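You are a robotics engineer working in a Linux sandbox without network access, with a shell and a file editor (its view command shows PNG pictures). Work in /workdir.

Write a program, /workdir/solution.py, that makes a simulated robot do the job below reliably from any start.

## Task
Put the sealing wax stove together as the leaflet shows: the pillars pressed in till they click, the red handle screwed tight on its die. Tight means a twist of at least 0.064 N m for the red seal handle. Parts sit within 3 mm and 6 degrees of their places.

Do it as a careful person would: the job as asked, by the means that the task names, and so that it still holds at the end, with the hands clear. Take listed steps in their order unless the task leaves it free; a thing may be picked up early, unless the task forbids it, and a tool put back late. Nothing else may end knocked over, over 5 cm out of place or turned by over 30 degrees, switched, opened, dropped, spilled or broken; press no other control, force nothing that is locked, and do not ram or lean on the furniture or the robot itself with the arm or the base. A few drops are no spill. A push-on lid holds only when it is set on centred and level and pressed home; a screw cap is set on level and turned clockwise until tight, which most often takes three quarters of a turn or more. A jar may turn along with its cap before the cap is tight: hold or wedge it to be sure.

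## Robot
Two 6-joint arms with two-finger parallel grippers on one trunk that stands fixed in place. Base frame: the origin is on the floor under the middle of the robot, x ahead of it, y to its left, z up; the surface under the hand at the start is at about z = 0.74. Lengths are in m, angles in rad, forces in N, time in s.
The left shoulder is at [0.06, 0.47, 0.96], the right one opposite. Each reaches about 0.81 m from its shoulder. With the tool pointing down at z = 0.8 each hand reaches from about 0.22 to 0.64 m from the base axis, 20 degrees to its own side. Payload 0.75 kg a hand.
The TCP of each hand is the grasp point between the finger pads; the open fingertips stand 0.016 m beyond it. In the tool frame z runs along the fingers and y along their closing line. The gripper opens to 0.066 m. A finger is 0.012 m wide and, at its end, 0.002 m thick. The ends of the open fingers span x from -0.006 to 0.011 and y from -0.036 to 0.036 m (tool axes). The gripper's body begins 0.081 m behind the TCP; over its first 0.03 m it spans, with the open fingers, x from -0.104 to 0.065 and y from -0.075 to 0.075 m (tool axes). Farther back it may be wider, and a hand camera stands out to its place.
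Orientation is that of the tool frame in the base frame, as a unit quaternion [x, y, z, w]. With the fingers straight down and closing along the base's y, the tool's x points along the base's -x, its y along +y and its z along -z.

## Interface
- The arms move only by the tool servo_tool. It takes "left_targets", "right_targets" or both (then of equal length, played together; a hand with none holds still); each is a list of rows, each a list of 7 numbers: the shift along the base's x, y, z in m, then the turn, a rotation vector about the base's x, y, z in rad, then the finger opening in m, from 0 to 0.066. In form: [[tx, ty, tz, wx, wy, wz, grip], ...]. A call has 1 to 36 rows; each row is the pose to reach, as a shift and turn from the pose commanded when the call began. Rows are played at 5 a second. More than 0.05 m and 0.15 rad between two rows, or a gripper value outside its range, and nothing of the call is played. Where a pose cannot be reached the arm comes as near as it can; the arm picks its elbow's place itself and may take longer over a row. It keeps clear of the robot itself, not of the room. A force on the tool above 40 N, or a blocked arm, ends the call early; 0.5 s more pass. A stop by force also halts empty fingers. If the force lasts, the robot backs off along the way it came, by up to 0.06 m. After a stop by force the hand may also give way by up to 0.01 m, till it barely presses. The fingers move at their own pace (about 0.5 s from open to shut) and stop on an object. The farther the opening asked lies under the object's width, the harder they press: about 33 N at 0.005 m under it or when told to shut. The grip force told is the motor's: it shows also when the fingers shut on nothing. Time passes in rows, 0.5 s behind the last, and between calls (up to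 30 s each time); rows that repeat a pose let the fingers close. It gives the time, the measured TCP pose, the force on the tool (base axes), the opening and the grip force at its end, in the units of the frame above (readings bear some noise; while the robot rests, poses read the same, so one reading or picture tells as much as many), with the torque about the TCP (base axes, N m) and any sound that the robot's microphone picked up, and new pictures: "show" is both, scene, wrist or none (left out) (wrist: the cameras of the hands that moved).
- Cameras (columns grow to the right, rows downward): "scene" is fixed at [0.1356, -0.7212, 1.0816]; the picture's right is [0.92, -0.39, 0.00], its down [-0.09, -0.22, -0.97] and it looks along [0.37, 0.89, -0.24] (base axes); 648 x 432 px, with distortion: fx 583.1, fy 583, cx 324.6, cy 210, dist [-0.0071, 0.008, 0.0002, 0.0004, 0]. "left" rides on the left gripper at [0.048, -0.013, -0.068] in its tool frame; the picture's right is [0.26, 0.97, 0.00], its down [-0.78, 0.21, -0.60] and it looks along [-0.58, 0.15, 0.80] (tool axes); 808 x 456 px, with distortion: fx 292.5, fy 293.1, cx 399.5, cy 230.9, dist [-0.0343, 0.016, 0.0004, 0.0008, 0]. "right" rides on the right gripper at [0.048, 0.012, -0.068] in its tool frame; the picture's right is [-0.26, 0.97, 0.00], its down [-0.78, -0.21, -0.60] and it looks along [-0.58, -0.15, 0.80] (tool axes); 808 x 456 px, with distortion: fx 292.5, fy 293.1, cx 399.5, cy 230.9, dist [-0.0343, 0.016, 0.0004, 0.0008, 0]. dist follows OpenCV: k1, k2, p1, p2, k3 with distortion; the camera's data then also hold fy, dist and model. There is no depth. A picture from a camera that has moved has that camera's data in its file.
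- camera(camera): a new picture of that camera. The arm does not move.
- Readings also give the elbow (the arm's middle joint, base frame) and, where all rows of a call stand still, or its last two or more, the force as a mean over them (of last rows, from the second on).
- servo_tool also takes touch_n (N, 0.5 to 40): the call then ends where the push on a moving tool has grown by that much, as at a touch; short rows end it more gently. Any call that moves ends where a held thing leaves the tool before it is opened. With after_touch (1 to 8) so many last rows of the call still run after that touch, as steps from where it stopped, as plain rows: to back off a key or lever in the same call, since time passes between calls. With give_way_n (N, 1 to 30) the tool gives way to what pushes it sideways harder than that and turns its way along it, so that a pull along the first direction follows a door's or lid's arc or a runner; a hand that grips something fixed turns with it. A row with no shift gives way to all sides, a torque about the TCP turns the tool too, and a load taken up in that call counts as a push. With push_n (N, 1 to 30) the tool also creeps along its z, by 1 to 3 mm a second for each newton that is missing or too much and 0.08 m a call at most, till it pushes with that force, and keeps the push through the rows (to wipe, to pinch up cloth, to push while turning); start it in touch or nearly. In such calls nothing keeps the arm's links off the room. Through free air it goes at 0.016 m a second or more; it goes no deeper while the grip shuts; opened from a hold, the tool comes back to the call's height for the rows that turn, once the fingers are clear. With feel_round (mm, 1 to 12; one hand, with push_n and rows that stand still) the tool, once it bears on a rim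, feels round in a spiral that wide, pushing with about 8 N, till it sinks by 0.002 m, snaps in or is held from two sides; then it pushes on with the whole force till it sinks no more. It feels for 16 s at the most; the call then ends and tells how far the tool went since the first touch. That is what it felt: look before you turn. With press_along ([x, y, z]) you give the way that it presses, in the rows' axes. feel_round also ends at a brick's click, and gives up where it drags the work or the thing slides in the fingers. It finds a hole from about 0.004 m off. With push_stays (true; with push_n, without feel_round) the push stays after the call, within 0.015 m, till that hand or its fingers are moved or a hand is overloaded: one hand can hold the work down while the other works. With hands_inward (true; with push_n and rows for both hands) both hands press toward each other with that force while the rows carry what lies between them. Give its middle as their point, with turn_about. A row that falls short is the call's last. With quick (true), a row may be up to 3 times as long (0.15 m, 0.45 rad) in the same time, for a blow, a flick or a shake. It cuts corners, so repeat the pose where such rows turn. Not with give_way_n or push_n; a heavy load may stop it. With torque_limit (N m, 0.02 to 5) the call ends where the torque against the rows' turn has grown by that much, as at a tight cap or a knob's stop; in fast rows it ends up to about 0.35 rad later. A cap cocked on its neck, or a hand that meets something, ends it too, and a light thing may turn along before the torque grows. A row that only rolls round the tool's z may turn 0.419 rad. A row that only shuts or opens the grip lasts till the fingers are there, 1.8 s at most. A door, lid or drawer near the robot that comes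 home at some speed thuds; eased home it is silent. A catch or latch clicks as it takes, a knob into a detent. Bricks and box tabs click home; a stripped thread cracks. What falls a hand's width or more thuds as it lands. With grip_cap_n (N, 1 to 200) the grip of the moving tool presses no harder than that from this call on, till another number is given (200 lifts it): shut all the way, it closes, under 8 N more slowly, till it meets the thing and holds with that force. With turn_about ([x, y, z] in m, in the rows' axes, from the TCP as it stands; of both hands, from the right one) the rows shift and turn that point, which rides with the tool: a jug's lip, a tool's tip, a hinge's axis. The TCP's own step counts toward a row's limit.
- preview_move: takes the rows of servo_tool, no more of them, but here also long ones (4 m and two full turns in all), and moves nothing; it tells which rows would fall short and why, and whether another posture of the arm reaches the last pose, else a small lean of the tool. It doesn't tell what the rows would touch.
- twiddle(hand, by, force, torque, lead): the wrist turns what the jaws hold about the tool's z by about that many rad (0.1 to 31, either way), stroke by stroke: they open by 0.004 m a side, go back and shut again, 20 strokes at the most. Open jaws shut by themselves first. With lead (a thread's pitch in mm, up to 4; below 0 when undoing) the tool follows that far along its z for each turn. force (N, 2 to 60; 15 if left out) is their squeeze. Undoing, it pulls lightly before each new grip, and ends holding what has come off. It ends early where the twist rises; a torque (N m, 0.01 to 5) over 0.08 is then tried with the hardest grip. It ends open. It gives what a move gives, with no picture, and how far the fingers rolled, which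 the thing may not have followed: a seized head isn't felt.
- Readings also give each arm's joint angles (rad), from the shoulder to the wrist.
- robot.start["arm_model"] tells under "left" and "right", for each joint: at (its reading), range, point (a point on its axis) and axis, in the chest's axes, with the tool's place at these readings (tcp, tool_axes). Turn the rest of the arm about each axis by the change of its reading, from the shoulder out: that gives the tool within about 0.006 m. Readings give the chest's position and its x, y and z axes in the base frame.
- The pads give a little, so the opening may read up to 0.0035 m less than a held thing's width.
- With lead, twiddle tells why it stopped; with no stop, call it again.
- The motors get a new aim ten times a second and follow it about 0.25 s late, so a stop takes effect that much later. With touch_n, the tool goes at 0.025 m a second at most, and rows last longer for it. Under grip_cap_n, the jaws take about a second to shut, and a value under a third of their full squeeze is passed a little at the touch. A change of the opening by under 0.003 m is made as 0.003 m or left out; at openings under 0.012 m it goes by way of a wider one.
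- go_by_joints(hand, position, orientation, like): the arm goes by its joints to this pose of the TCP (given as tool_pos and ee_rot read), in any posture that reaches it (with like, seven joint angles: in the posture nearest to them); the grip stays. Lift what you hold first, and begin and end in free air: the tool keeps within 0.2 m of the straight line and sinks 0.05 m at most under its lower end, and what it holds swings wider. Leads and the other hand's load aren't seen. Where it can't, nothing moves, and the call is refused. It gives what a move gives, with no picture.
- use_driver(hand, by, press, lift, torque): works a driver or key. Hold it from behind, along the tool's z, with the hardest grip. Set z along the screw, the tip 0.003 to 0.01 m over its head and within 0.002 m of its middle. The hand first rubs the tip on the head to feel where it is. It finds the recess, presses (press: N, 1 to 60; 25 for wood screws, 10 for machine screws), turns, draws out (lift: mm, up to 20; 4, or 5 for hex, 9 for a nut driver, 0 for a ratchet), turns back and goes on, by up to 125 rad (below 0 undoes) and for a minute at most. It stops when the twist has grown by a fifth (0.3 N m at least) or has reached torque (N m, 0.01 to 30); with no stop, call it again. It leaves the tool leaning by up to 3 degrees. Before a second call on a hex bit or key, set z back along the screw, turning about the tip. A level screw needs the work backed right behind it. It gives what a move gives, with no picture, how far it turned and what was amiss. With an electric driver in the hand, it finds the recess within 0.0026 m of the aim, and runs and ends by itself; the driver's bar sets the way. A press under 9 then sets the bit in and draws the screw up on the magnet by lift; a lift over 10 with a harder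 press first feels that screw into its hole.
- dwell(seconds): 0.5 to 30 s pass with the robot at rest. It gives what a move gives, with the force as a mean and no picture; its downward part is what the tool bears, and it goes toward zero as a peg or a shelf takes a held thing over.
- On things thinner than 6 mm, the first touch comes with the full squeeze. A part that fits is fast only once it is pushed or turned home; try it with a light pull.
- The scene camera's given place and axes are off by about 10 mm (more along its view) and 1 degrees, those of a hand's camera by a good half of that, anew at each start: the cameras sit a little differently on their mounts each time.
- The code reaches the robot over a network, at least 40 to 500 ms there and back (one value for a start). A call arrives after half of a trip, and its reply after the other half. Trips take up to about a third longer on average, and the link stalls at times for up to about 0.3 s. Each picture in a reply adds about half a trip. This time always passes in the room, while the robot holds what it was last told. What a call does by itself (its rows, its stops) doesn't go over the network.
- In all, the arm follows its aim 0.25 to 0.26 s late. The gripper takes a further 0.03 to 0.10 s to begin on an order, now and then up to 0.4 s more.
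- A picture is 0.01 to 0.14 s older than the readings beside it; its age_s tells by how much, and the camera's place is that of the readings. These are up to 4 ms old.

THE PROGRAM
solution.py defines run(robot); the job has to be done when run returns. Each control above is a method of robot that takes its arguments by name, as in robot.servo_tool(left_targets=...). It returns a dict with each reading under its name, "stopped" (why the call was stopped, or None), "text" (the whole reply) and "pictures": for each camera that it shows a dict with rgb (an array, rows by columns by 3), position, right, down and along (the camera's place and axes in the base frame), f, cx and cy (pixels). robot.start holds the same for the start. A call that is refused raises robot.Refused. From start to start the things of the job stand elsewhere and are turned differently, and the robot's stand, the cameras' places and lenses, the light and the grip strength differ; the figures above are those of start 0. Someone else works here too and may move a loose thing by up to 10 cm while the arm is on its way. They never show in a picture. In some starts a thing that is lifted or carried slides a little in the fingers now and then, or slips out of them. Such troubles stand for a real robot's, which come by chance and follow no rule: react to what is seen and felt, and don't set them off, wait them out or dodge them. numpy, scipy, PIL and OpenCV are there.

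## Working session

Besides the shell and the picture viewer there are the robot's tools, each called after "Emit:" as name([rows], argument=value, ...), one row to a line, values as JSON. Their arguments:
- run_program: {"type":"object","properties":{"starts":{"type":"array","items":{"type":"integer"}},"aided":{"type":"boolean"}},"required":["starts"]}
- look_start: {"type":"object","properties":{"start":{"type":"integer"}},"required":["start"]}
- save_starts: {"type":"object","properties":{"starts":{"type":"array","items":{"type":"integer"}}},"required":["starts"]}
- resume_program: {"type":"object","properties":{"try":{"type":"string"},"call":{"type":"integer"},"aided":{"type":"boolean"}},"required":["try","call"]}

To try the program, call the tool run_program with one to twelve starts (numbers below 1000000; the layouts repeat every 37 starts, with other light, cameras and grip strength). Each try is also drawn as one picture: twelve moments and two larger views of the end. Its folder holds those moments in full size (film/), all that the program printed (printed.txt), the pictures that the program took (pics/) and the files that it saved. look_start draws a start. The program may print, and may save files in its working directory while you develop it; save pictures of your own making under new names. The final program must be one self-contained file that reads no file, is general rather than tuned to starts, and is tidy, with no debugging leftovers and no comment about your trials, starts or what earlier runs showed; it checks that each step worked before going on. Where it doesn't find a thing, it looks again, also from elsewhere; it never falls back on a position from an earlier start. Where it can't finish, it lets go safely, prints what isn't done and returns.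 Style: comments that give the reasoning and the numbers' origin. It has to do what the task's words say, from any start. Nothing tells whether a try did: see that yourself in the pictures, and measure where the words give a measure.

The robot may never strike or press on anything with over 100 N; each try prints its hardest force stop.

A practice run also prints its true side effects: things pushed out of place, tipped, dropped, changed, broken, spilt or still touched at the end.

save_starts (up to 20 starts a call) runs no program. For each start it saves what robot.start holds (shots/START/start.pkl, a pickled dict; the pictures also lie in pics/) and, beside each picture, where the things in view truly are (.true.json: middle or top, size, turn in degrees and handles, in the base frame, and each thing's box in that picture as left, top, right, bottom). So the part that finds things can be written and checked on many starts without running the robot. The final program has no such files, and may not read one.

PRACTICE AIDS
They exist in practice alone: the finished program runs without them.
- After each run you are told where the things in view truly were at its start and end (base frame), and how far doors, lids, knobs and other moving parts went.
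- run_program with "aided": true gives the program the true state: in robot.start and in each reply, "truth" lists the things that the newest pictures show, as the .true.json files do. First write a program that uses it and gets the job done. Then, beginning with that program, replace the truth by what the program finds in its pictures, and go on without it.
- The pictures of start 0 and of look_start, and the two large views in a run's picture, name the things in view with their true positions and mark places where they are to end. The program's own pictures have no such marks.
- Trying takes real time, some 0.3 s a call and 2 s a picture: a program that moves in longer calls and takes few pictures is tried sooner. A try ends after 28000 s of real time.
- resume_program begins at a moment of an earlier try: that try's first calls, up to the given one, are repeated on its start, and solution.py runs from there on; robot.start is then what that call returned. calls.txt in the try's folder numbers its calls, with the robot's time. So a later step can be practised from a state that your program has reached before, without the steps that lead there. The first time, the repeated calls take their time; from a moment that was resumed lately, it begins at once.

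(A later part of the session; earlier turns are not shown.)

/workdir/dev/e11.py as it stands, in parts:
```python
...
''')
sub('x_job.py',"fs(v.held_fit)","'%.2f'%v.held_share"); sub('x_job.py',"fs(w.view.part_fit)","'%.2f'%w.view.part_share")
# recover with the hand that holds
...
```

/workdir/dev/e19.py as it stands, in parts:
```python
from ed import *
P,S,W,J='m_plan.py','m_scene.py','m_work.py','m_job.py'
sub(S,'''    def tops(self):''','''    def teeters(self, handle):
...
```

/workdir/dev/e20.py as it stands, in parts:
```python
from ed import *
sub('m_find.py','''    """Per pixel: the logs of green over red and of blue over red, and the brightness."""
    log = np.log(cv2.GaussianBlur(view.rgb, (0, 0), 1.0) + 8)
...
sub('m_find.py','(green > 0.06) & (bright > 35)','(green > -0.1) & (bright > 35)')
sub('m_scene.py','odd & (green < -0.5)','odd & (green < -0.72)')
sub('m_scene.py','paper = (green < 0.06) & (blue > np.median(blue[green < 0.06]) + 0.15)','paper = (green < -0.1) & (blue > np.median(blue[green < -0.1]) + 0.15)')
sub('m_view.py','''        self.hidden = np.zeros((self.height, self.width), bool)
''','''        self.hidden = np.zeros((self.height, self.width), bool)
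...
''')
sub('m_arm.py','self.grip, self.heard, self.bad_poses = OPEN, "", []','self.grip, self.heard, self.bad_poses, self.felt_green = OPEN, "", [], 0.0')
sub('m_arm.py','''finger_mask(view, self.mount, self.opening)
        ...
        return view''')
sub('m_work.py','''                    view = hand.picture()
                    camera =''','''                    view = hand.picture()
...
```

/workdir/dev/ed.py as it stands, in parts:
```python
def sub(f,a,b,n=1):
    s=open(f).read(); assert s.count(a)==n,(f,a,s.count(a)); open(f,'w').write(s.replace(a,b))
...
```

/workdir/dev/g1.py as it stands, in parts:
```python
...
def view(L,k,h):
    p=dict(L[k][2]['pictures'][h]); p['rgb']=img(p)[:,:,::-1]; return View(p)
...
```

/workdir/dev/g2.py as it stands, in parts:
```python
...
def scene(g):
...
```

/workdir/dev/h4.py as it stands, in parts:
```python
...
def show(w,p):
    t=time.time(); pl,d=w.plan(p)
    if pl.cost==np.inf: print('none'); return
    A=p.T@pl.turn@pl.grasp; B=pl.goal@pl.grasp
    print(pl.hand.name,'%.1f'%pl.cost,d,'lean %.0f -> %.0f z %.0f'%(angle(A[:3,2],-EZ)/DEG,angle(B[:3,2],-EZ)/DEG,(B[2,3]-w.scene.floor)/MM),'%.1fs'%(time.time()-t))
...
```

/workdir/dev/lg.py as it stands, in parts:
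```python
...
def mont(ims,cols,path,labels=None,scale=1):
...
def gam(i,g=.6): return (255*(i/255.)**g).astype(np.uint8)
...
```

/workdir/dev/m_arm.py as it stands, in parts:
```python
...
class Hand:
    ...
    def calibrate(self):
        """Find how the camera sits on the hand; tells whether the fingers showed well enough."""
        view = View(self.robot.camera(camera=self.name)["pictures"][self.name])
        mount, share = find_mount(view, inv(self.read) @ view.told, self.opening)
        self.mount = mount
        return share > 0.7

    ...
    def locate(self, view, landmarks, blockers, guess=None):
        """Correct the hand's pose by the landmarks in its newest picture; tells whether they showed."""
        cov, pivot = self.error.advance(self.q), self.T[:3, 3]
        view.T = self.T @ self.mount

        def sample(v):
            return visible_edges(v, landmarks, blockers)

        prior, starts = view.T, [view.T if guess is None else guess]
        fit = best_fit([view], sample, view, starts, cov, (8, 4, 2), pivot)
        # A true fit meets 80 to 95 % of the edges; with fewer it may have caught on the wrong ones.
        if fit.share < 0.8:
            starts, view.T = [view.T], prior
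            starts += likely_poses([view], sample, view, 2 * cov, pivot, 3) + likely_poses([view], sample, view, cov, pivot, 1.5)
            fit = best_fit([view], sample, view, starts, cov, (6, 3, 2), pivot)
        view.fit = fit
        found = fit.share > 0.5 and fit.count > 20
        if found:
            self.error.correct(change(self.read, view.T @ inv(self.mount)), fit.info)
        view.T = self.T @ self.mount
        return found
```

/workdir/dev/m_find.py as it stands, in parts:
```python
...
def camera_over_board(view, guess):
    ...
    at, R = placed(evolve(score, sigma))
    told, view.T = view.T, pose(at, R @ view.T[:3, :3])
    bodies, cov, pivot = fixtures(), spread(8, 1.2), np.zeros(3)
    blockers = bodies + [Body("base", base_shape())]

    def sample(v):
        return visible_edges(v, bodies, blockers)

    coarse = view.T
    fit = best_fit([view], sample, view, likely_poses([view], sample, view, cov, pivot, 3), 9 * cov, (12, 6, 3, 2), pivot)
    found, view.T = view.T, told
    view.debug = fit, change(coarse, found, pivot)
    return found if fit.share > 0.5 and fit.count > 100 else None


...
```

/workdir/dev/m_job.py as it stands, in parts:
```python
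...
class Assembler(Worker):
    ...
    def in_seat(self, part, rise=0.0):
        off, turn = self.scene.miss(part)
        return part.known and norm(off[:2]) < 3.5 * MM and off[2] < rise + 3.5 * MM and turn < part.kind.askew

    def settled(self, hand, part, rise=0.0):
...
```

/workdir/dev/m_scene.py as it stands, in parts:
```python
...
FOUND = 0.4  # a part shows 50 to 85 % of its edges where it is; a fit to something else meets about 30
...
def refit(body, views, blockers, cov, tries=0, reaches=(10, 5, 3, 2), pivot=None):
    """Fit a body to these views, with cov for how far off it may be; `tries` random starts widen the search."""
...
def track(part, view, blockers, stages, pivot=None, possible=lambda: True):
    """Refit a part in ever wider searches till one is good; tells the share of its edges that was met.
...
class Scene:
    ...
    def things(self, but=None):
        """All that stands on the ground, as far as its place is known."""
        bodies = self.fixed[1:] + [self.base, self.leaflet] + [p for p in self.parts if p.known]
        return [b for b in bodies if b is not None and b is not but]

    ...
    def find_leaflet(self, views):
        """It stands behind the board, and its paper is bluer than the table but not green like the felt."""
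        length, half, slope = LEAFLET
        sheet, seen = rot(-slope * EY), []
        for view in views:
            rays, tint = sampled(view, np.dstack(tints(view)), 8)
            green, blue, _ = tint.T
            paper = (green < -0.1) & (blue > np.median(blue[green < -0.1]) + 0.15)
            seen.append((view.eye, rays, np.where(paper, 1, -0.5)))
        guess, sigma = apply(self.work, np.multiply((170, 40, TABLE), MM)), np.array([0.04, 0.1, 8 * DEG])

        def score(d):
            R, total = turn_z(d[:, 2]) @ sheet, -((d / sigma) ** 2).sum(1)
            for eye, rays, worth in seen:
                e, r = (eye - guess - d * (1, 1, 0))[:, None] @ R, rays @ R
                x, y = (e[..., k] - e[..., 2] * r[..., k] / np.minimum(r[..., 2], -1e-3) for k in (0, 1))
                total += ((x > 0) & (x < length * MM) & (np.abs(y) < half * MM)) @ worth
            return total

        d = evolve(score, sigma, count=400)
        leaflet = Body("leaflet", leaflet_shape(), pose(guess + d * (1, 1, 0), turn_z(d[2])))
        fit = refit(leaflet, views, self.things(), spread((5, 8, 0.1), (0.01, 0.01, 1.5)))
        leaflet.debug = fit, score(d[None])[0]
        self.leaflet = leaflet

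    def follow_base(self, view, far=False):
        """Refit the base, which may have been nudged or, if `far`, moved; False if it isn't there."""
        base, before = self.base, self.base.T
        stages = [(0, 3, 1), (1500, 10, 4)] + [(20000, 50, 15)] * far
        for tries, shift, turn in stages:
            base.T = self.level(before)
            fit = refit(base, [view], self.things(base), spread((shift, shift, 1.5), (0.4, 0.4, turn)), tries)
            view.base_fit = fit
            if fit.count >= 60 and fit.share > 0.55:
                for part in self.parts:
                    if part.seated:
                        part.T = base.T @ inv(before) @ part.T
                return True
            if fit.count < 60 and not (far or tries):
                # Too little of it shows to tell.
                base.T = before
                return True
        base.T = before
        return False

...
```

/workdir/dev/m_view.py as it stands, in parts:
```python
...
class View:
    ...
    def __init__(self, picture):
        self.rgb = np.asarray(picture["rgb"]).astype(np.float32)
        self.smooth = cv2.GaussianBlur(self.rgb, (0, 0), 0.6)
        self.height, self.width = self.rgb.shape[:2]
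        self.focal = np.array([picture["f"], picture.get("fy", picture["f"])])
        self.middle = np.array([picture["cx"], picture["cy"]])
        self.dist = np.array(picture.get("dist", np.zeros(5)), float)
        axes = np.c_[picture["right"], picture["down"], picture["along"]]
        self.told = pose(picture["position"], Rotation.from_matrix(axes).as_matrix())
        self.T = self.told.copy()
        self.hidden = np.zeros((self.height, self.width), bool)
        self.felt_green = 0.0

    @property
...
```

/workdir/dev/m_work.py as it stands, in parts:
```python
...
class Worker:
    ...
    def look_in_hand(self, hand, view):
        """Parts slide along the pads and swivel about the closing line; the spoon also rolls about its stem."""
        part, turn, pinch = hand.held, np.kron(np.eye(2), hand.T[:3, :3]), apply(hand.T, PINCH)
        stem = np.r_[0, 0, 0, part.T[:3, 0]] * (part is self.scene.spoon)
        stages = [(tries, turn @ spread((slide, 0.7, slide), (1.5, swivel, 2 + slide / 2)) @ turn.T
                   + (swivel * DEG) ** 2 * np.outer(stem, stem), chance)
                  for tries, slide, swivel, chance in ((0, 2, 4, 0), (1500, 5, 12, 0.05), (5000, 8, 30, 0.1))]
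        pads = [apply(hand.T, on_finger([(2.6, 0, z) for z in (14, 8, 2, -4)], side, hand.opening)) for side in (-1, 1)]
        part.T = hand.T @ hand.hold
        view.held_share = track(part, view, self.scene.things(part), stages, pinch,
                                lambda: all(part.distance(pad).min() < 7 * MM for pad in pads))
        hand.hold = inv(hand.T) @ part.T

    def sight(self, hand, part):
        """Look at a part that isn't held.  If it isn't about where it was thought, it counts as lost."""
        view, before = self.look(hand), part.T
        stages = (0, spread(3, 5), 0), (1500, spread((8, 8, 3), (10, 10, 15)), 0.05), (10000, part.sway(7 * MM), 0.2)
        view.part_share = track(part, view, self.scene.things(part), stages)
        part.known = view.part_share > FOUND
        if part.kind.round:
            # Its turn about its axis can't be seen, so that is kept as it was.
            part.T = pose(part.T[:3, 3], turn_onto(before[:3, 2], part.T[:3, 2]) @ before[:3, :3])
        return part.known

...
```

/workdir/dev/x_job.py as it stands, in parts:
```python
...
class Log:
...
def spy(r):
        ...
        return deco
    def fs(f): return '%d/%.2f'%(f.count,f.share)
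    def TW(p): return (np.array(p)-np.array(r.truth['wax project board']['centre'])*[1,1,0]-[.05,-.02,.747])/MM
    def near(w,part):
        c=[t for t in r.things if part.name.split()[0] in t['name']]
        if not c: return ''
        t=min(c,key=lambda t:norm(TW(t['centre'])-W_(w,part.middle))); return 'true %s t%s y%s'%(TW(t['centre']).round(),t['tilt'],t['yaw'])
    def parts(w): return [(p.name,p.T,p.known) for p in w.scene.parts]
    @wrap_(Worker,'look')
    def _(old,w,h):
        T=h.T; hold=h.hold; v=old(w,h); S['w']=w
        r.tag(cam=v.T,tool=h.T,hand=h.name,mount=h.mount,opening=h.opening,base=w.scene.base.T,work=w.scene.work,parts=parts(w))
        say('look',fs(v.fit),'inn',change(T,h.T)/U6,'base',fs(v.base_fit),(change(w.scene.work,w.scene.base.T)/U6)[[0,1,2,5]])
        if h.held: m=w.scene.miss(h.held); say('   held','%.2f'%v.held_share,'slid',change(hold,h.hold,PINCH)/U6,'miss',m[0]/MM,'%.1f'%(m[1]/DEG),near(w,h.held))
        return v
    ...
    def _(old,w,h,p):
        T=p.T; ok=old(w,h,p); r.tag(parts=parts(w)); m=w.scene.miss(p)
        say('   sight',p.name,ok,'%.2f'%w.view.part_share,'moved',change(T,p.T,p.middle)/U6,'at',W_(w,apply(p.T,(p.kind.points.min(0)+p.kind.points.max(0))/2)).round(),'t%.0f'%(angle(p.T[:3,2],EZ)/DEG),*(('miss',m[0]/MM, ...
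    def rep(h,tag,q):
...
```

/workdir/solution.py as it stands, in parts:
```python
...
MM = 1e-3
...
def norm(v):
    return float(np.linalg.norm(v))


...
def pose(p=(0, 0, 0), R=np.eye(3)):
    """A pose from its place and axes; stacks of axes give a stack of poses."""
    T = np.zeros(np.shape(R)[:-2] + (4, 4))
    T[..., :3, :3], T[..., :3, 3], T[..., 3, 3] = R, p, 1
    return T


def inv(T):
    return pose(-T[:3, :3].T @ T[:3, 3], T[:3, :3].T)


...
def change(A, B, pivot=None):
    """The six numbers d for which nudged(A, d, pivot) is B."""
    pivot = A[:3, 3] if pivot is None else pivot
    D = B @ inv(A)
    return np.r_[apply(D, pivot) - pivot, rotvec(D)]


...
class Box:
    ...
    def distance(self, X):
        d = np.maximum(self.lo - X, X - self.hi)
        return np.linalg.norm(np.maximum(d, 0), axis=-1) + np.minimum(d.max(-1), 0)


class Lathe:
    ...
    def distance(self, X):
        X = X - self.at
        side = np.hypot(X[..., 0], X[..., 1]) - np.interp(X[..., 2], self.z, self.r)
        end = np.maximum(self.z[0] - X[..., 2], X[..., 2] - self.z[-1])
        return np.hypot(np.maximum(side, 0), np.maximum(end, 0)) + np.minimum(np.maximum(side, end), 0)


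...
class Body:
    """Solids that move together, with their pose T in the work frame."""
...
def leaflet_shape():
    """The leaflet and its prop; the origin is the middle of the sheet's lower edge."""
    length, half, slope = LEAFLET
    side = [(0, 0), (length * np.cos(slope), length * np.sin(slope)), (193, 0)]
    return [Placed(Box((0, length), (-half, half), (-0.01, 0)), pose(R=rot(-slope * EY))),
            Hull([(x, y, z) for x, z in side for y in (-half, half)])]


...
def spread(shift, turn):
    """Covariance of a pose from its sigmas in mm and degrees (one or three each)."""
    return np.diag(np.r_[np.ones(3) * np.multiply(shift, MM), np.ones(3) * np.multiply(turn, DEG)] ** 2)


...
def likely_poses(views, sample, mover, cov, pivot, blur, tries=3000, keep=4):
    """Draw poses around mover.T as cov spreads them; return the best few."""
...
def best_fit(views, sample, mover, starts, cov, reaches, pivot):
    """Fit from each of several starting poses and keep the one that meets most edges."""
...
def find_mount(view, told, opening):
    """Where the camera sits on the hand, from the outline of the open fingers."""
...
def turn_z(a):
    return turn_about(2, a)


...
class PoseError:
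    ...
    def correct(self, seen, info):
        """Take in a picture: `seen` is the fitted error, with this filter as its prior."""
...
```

```bash
cd /workdir/dev; cat > e21.py <<'E'
from ed import *
sub('m_find.py','''    coarse = view.T
    fit = best_fit([view], sample, view, likely_poses([view], sample, view, cov, pivot, 3), 9 * cov, (12, 6, 3, 2), pivot)
    found, view.T = view.T, told
    view.debug = fit, change(coarse, found, pivot)
''','''    starts = likely_poses([view], sample, view, cov, pivot, 3)
    fit = best_fit([view], sample, view, starts, 9 * cov, (12, 6, 3, 2), pivot)
    found, view.T = view.T, told
''')
sub('m_scene.py','''        leaflet = Body("leaflet", leaflet_shape(), pose(guess + d * (1, 1, 0), turn_z(d[2])))
        fit = refit(leaflet, views, self.things(), spread((5, 8, 0.1), (0.01, 0.01, 1.5)))
        leaflet.debug = fit, score(d[None])[0]
        self.leaflet = leaflet
''','''        self.leaflet = Body("leaflet", leaflet_shape(), pose(guess + d * (1, 1, 0), turn_z(d[2])))
        refit(self.leaflet, views, self.things(self.leaflet), spread((5, 8, 0.1), (0.01, 0.01, 1.5)))
''')
sub('m_scene.py','''            view.base_fit = fit
''','')
sub('m_work.py','''        view.held_share = track(part, view, self.scene.things(part), stages, pinch,
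                                lambda: all(part.distance(pad).min() < 7 * MM for pad in pads))
''','''        track(part, view, self.scene.things(part), stages, pinch,
              lambda: all(part.distance(pad).min() < 7 * MM for pad in pads))
''')
sub('m_work.py','''        view.part_share = track(part, view, self.scene.things(part), stages)
        part.known = view.part_share > FOUND
''','''        part.known = bool(track(part, view, self.scene.things(part), stages) > FOUND)
''')
sub('m_arm.py','''        view.fit = fit
        found = fit.share > 0.5 and fit.count > 20
        if found:
            self.error.correct(change(self.read, view.T @ inv(self.mount)), fit.info)
        view.T = self.T @ self.mount
        return found
''','''        if fit.share > 0.5 and fit.count > 20:
            self.error.correct(change(self.read, view.T @ inv(self.mount)), fit.info)
        view.T = self.T @ self.mount
''')
sub('m_arm.py','"""Correct the hand\'s pose by the landmarks in its newest picture; tells whether they showed."""','"""Correct the hand\'s pose by the landmarks in its newest picture, if enough of them show."""')
sub('m_arm.py','''        mount, share = find_mount(view, inv(self.read) @ view.told, self.opening)
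        self.mount = mount
''','''        self.mount, share = find_mount(view, inv(self.read) @ view.told, self.opening)
''')
sub('m_job.py','''        return part.known and norm(off[:2]) < 3.5 * MM and off[2] < rise + 3.5 * MM and turn < part.kind.askew
''','''        return bool(part.known and norm(off[:2]) < 3.5 * MM and off[2] < rise + 3.5 * MM and turn < part.kind.askew)
''')
sub('m_view.py','''        self.hidden = np.zeros((self.height, self.width), bool)
        self.felt_green = 0.0
''','''        self.hidden = np.zeros((self.height, self.width), bool)  # by the hand's own fingers
        self.felt_green = 0.0  # the felt's log of green over red in this camera
        self.odd, self.field = None, None  # the pixels of unexplained colour, and the edges, in a search
        self.misses_base = False
''')
# harness: take the fits' figures from wrappers
sub('x_job.py','''    def fs(f): return '%d/%.2f'%(f.count,f.share)
''','''    def fs(f): return '%d/%.2f'%(f.count,f.share)
    G=globals(); old_fit=G['best_fit']; old_track=G['track']
    def best_fit_(views,sample,mover,*a):
        f=old_fit(views,sample,mover,*a); S[getattr(mover,'name','camera')]=f; return f
    def track_(*a): S['share']=old_track(*a); return S['share']
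    G['best_fit']=best_fit_; G['track']=track_
''')
sub('x_job.py','fs(v.fit)',"fs(S['camera'])")
sub('x_job.py','fs(v.base_fit)',"fs(S['base'])")
sub('x_job.py','v.held_share',"S['share']")
sub('x_job.py','w.view.part_share',"S['share']")
sub('x_job.py',"    def TW(p): return","    def TW(p): return")
E
python e21.py; grep -n "debug\|_share\|\.fit\b" m_*.py; python build.py m_job; python -m pyflakes ../solution.py 2>&1 | head; wc ../solution.py; awk 'length>120' ../solution.py | wc -l
```

```text
['m_job', 'm_work', 'm_scene', 'm_plan', 'm_find', 'm_arm', 'm_kin', 'm_fit', 'm_model', 'm_view', 'm_geo']
python3.13: No module named pyflakes
  2415  15576 117062 ../solution.py
11
```

Emit:
run_program(starts=[136,201,202,203], aided=false)

```text
start 136: the program ran to its end; ended at 863 s after 424 calls; force stops 0; side effects: none; picture: runs/036_start136/film.png
truly, at the start (base frame, m): tea light middle [0.458, 0.374, 0.757], turned -32.0 degrees; copper hob plate middle [0.365, 0.14, 0.761], turned -90.0 degrees; wax melting spoon middle [0.341, -0.107, 0.754], turned 23.0 degrees; square brass seal die middle [0.438, -0.262, 0.76], turned -87.0 degrees; brass pillar middle [0.425, 0.24, 0.78], turned 90.0 degrees; brass pillar middle [0.425, 0.3, 0.78], turned 90.0 degrees; brass pillar middle [0.495, 0.24, 0.78], turned 90.0 degrees; brass pillar middle [0.495, 0.3, 0.78], turned 90.0 degrees; red seal handle middle [0.624, -0.076, 0.757], turned 50.0 degrees; wax project board middle [0.455, 0.05, 0.75], turned -90.0 degrees; walnut stove base middle [0.505, 0.03, 0.784], turned -90.0 degrees
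truly, at the end (base frame, m): tea light middle [0.505, 0.08, 0.765], turned -71.0 degrees; copper hob plate middle [0.504, 0.081, 0.812], turned -90.0 degrees; wax melting spoon middle [0.504, 0.036, 0.814], turned -90.0 degrees; square brass seal die middle [0.479, -0.039, 0.768], turned -93.0 degrees; brass pillar middle [0.525, 0.102, 0.787], turned 75.0 degrees; brass pillar middle [0.483, 0.102, 0.787], turned 86.0 degrees; brass pillar middle [0.525, 0.06, 0.787], turned 76.0 degrees; brass pillar middle [0.483, 0.06, 0.787], turned 75.0 degrees; red seal handle middle [0.479, -0.039, 0.807], turned -173.0 degrees; wax project board middle [0.455, 0.05, 0.75], turned -90.0 degrees
Mishap: the hob slipped out of the fingers
Mishap: the hob slipped out of the fingers
The stove is assembled.

start 201: the program ran to its end; ended at 674 s after 350 calls; force stops 0; side effects: none; picture: runs/036_start201/film.png
truly, at the start (base frame, m): tea light middle [0.341, 0.276, 0.757], turned -111.0 degrees; copper hob plate middle [0.365, 0.14, 0.761], turned -90.0 degrees; wax melting spoon middle [0.306, -0.116, 0.751], turned 123.0 degrees; square brass seal die middle [0.602, -0.101, 0.76], turned -98.0 degrees; brass pillar middle [0.425, 0.24, 0.78], turned 90.0 degrees; brass pillar middle [0.425, 0.3, 0.78], turned 90.0 degrees; brass pillar middle [0.495, 0.24, 0.78], turned 90.0 degrees; brass pillar middle [0.495, 0.3, 0.78], turned 90.0 degrees; red seal handle middle [0.513, -0.298, 0.755], turned -140.0 degrees; wax project board middle [0.455, 0.05, 0.75], turned -90.0 degrees; walnut stove base middle [0.505, 0.03, 0.784], turned -90.0 degrees
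truly, at the end (base frame, m): tea light middle [0.507, 0.079, 0.765], turned -127.0 degrees; copper hob plate middle [0.507, 0.08, 0.812], turned -90.0 degrees; wax melting spoon middle [0.505, 0.035, 0.814], turned -91.0 degrees; square brass seal die middle [0.48, -0.04, 0.768], turned 176.0 degrees; brass pillar middle [0.528, 0.101, 0.787], turned 76.0 degrees; brass pillar middle [0.486, 0.101, 0.787], turned 58.0 degrees; brass pillar middle [0.527, 0.059, 0.787], turned 76.0 degrees; brass pillar middle [0.485, 0.059, 0.787], turned 58.0 degrees; red seal handle middle [0.48, -0.04, 0.807], turned -113.0 degrees; wax project board middle [0.455, 0.05, 0.75], turned -90.0 degrees; keepsake box middle [0.465, -0.685, 0.755], turned -90.0 degrees
Mishap: the handle slipped out of the fingers
The stove is assembled.

start 202: the program ran to its end; ended at 666 s after 342 calls; force stops 0; side effects: none; picture: runs/036_start202/film.png
truly, at the start (base frame, m): tea light middle [0.352, 0.045, 0.757], turned -175.0 degrees; copper hob plate middle [0.415, 0.14, 0.761], turned -90.0 degrees; wax melting spoon middle [0.465, -0.067, 0.754], turned 99.0 degrees; square brass seal die middle [0.521, -0.146, 0.76], turned -63.0 degrees; brass pillar middle [0.475, 0.24, 0.78], turned 90.0 degrees; brass pillar middle [0.475, 0.3, 0.78], turned 90.0 degrees; brass pillar middle [0.545, 0.24, 0.78], turned 90.0 degrees; brass pillar middle [0.545, 0.3, 0.78], turned 90.0 degrees; red seal handle middle [0.64, -0.235, 0.759], turned -140.0 degrees; wax project board middle [0.505, 0.05, 0.75], turned -90.0 degrees; walnut stove base middle [0.555, 0.03, 0.784], turned -90.0 degrees
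truly, at the end (base frame, m): tea light middle [0.555, 0.081, 0.765], turned -153.0 degrees; copper hob plate middle [0.554, 0.081, 0.812], turned -90.0 degrees; wax melting spoon middle [0.554, 0.035, 0.814], turned -90.0 degrees; square brass seal die middle [0.53, -0.04, 0.768], turned 177.0 degrees; brass pillar middle [0.576, 0.101, 0.787], turned 90.0 degrees; brass pillar middle [0.534, 0.101, 0.787], turned 75.0 degrees; brass pillar middle [0.576, 0.059, 0.787], turned 61.0 degrees; brass pillar middle [0.534, 0.059, 0.787], turned 56.0 degrees; red seal handle middle [0.53, -0.04, 0.807], turned -173.0 degrees; wax project board middle [0.505, 0.05, 0.75], turned -90.0 degrees
Mishap: the hob slipped out of the fingers
The stove is assembled.

start 203: the program ran to its end; ended at 618 s after 368 calls; force stops 0; side effects: none; picture: runs/036_start203/film.png
truly, at the start (base frame, m): tea light middle [0.354, 0.018, 0.757], turned -52.0 degrees; copper hob plate middle [0.365, 0.14, 0.761], turned -90.0 degrees; wax melting spoon middle [0.365, -0.128, 0.758], turned -79.0 degrees; square brass seal die middle [0.464, -0.202, 0.76], turned 152.0 degrees; brass pillar middle [0.425, 0.24, 0.78], turned 90.0 degrees; brass pillar middle [0.425, 0.3, 0.78], turned 90.0 degrees; brass pillar middle [0.495, 0.24, 0.78], turned 90.0 degrees; brass pillar middle [0.495, 0.3, 0.78], turned 90.0 degrees; red seal handle middle [0.281, -0.03, 0.753], turned 160.0 degrees; walnut stove base middle [0.505, 0.03, 0.784], turned -90.0 degrees; wax project board middle [0.455, 0.05, 0.75], turned -90.0 degrees
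truly, at the end (base frame, m): tea light middle [0.505, 0.08, 0.765], turned -23.0 degrees; copper hob plate middle [0.504, 0.081, 0.812], turned -90.0 degrees; wax melting spoon middle [0.504, 0.037, 0.814], turned -90.0 degrees; square brass seal die middle [0.48, -0.04, 0.768], turned 87.0 degrees; brass pillar middle [0.525, 0.101, 0.787], turned 81.0 degrees; brass pillar middle [0.483, 0.101, 0.787], turned 61.0 degrees; brass pillar middle [0.484, 0.059, 0.787], turned 75.0 degrees; red seal handle middle [0.48, -0.04, 0.807], turned 107.0 degrees; wax project board middle [0.455, 0.05, 0.75], turned -90.0 degrees
Mishap: the pillar slipped out of the fingers
The stove is assembled.
```

View /workdir/runs/036_start136/film.png

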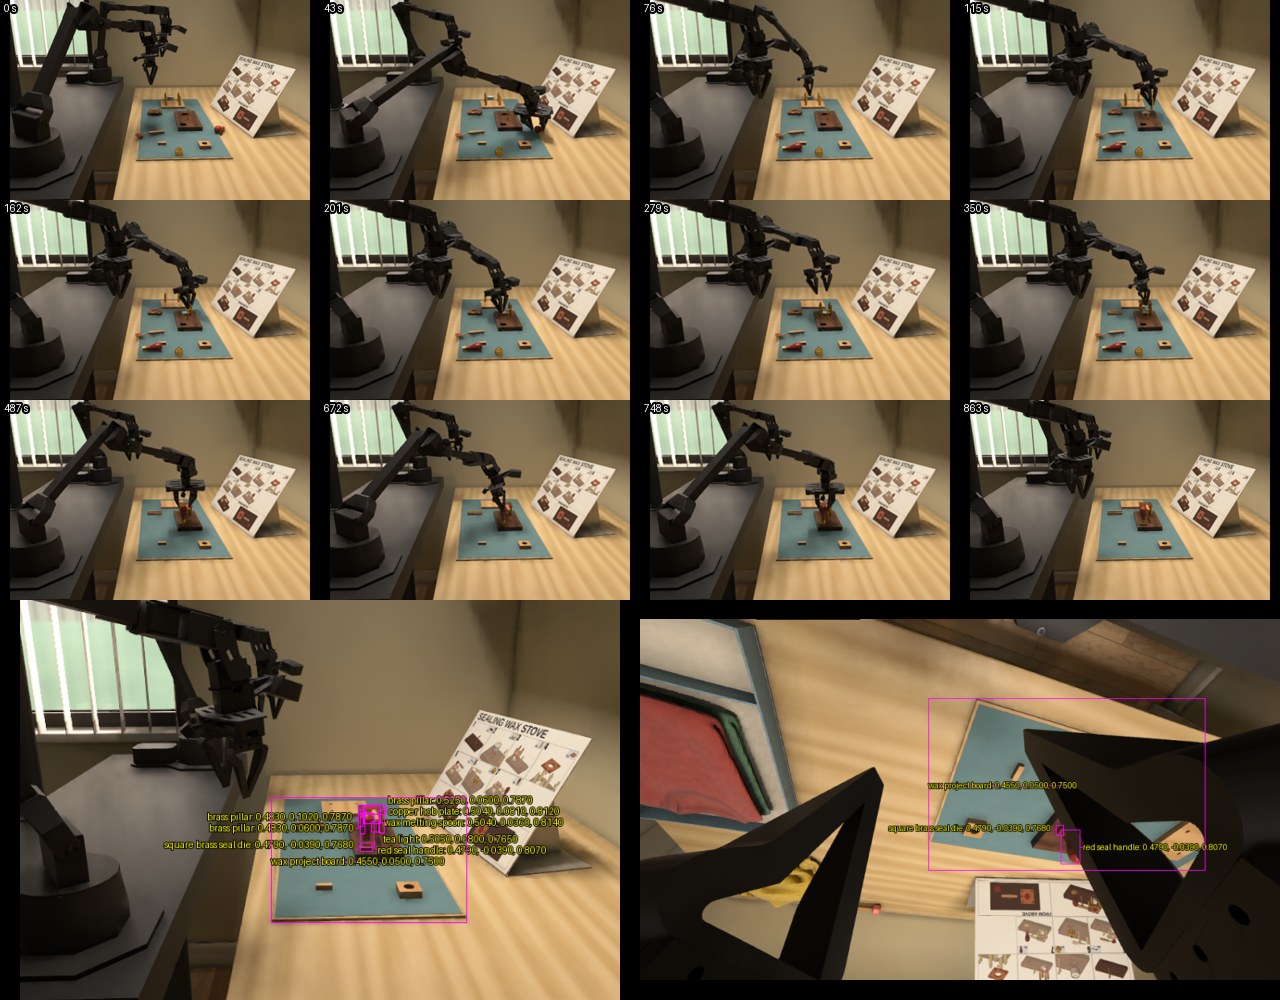

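```bash
cd /workdir/runs; cp ../solution.py ../safe_036.py; cat 036_start202/printed.txt; grep -n -i "slip\|left the\|thud" 036_start202/calls.txt 036_start136/calls.txt 036_start201/calls.txt 036_start203/calls.txt| head -20; sed -n 1,5p 036_start202/calls.txt | cut -c1-250
```

```text
Mishap: the hob slipped out of the fingers
The stove is assembled.
1 2.7 s servo_tool
2 3.9 s go_by_joints
3 4.2 s camera
4 4.9 s camera
5 8.4 s servo_tool
```

```bash
cd /workdir/runs; cat ../dev/z4.py; cat ../dev/lg.py | head -30; for s in 136 202; do echo $s; ls 036_start$s/pics/*.png | xargs -n1 basename | sed 's/.png//;s/_left/L/;s/_right/R/' | tr '\n' ' '; echo; done; cat 036_start202/pics/$(ls 036_start202/pics | grep json | sed -n 20p)
```

```text
from rv import *
import sys
ims=[];lab=[]
for a in sys.argv[1:]:
    name,n=a.split(':'); R=Run(name); v,sc=R.get(int(n)); ims.append(v.rgb[...,::-1].astype(np.uint8)); lab.append(a)
mont(ims,2,'a.png',lab,scale=.8)
import pickle,cv2,numpy as np,glob
from scipy.spatial.transform import Rotation as Rot
np.set_printoptions(precision=4,suppress=True,linewidth=170)
def rundir(n): return sorted(glob.glob(f'/workdir/runs/{n:03d}_*'))[0]
def load(n): return pickle.load(open(rundir(n)+'/log.pkl','rb'))
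def img(p): return cv2.imdecode(np.frombuffer(p['png'],np.uint8),1)
def mont(ims,cols,path,labels=None,scale=1):
    ims=[cv2.resize(i,None,fx=scale,fy=scale,interpolation=cv2.INTER_CUBIC if scale>1 else cv2.INTER_AREA) for i in ims]
    h=max(i.shape[0] for i in ims); w=max(i.shape[1] for i in ims); rows=-(-len(ims)//cols)
    M=np.zeros((h*rows,w*cols,3),np.uint8)
    for k,i in enumerate(ims):
        y,x=k//cols*h,k%cols*w
        M[y:y+i.shape[0],x:x+i.shape[1]]=i if i.ndim==3 else i[...,None]
        if labels is not None: cv2.putText(M,str(labels[k]),(x+4,y+16),0,.55,(0,255,255),1,cv2.LINE_AA)
    cv2.imwrite('/workdir/v/'+path,M)
def pic(L,k,h=None):
    P=L[k][2]['pictures']; return img(P[h or next(iter(P))])
def gam(i,g=.6): return (255*(i/255.)**g).astype(np.uint8)
def sheet(n,ks,cols,name,scale=1,g=.7):
    L=load(n); mont([gam(pic(L,k),g) for k in ks],cols,name,ks,scale)
136
000L 000R 000_scene 003R 004R 008L 010L 014R 017R 019R 022R 025R 028R 031R 036R 041L 044L 046L 050L 053L 055L 058L 061L 064L 066L 069L 072L 075L 077L 080L 082L 086L 098L 100L 102L 106L 108L 110L 113L 116L 128L 130L 132L 135L 138L 140L 143L 146L 158L 161L 163L 166L 168L 171L 173L 176L 186L 188L 191L 194L 201L 203L 205L 208L 210L 212L 220L 222L 225L 227L 229L 232L 234L 237L 239L 242L 247R 249R 251R 253R 256R 258R 261R 263R 266R 268R 270R 272R 274R 278R 280R 282R 284R 287R 290R 292R 294R 297R 299R 301R 303R 309R 311R 318R 324R 331R 337R 344R 350R 357R 363R 370R 376R 383R 389R 396R 402R 409R 415R 421R 428R 434R 441R 447R 453R 460R 472R 473R 474R 
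202
000L 000R 000_scene 003R 004R 008L 009L 013L 017R 021L 024L 026L 030L 033L 035L 038L 040L 044L 047L 049L 052L 055L 058L 060L 063L 066L 077L 080L 082L 086L 088L 091L 093L 097L 107L 110L 112L 115L 118L 120L 122L 126L 136L 138L 140L 144L 146L 148L 151L 154L 164L 166L 169L 177L 179L 182L 184L 186L 189L 192L 194L 196L 199L 203R 205R 207R 210R 213R 217R 220L 223L 225L 228L 230L 233L 235L 238L 242R 244R 246R 248R 251R 254R 256R 258R 261R 263R 266R 268R 271R 273R 278R 281L 283L 285L 288L 291L 293L 295L 301R 304R 310R 317R 323R 330R 337R 343R 350R 356R 363R 369R 376R 385L 386L 387L 
{"position": [0.4614, 0.2542, 0.8405], "right": [0.0748, 0.9936, -0.0841], "down": [0.418, 0.0454, 0.9073], "along": [0.9054, -0.1031, -0.412], "f": 292.5, "cx": 399.5, "cy": 230.9, "fy": 293.1, "dist": [-0.0343, 0.016, 0.0004, 0.0008, 0], "model": "radial", "age_s": 0.052}
```

```bash
cd /workdir/dev; cat > z10.py <<'E'
from lg import *
import sys,os
d='/workdir/runs/'+sys.argv[1]; cols=int(sys.argv[2]); lo,hi=int(sys.argv[3]),int(sys.argv[4])
fs=[f for f in sorted(glob.glob(d+'/pics/*.png')) if lo<=int(os.path.basename(f)[:3])<=hi]
mont([gam(cv2.imread(f),.8) for f in fs],cols,sys.argv[5] if len(sys.argv)>5 else 'a.png',[os.path.basename(f)[:5] for f in fs],scale=1600/808/cols)
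E
python z10.py 036_start136 4 186 268; python z10.py 036_start202 4 164 200 b.png
```

```text
(no output)
```

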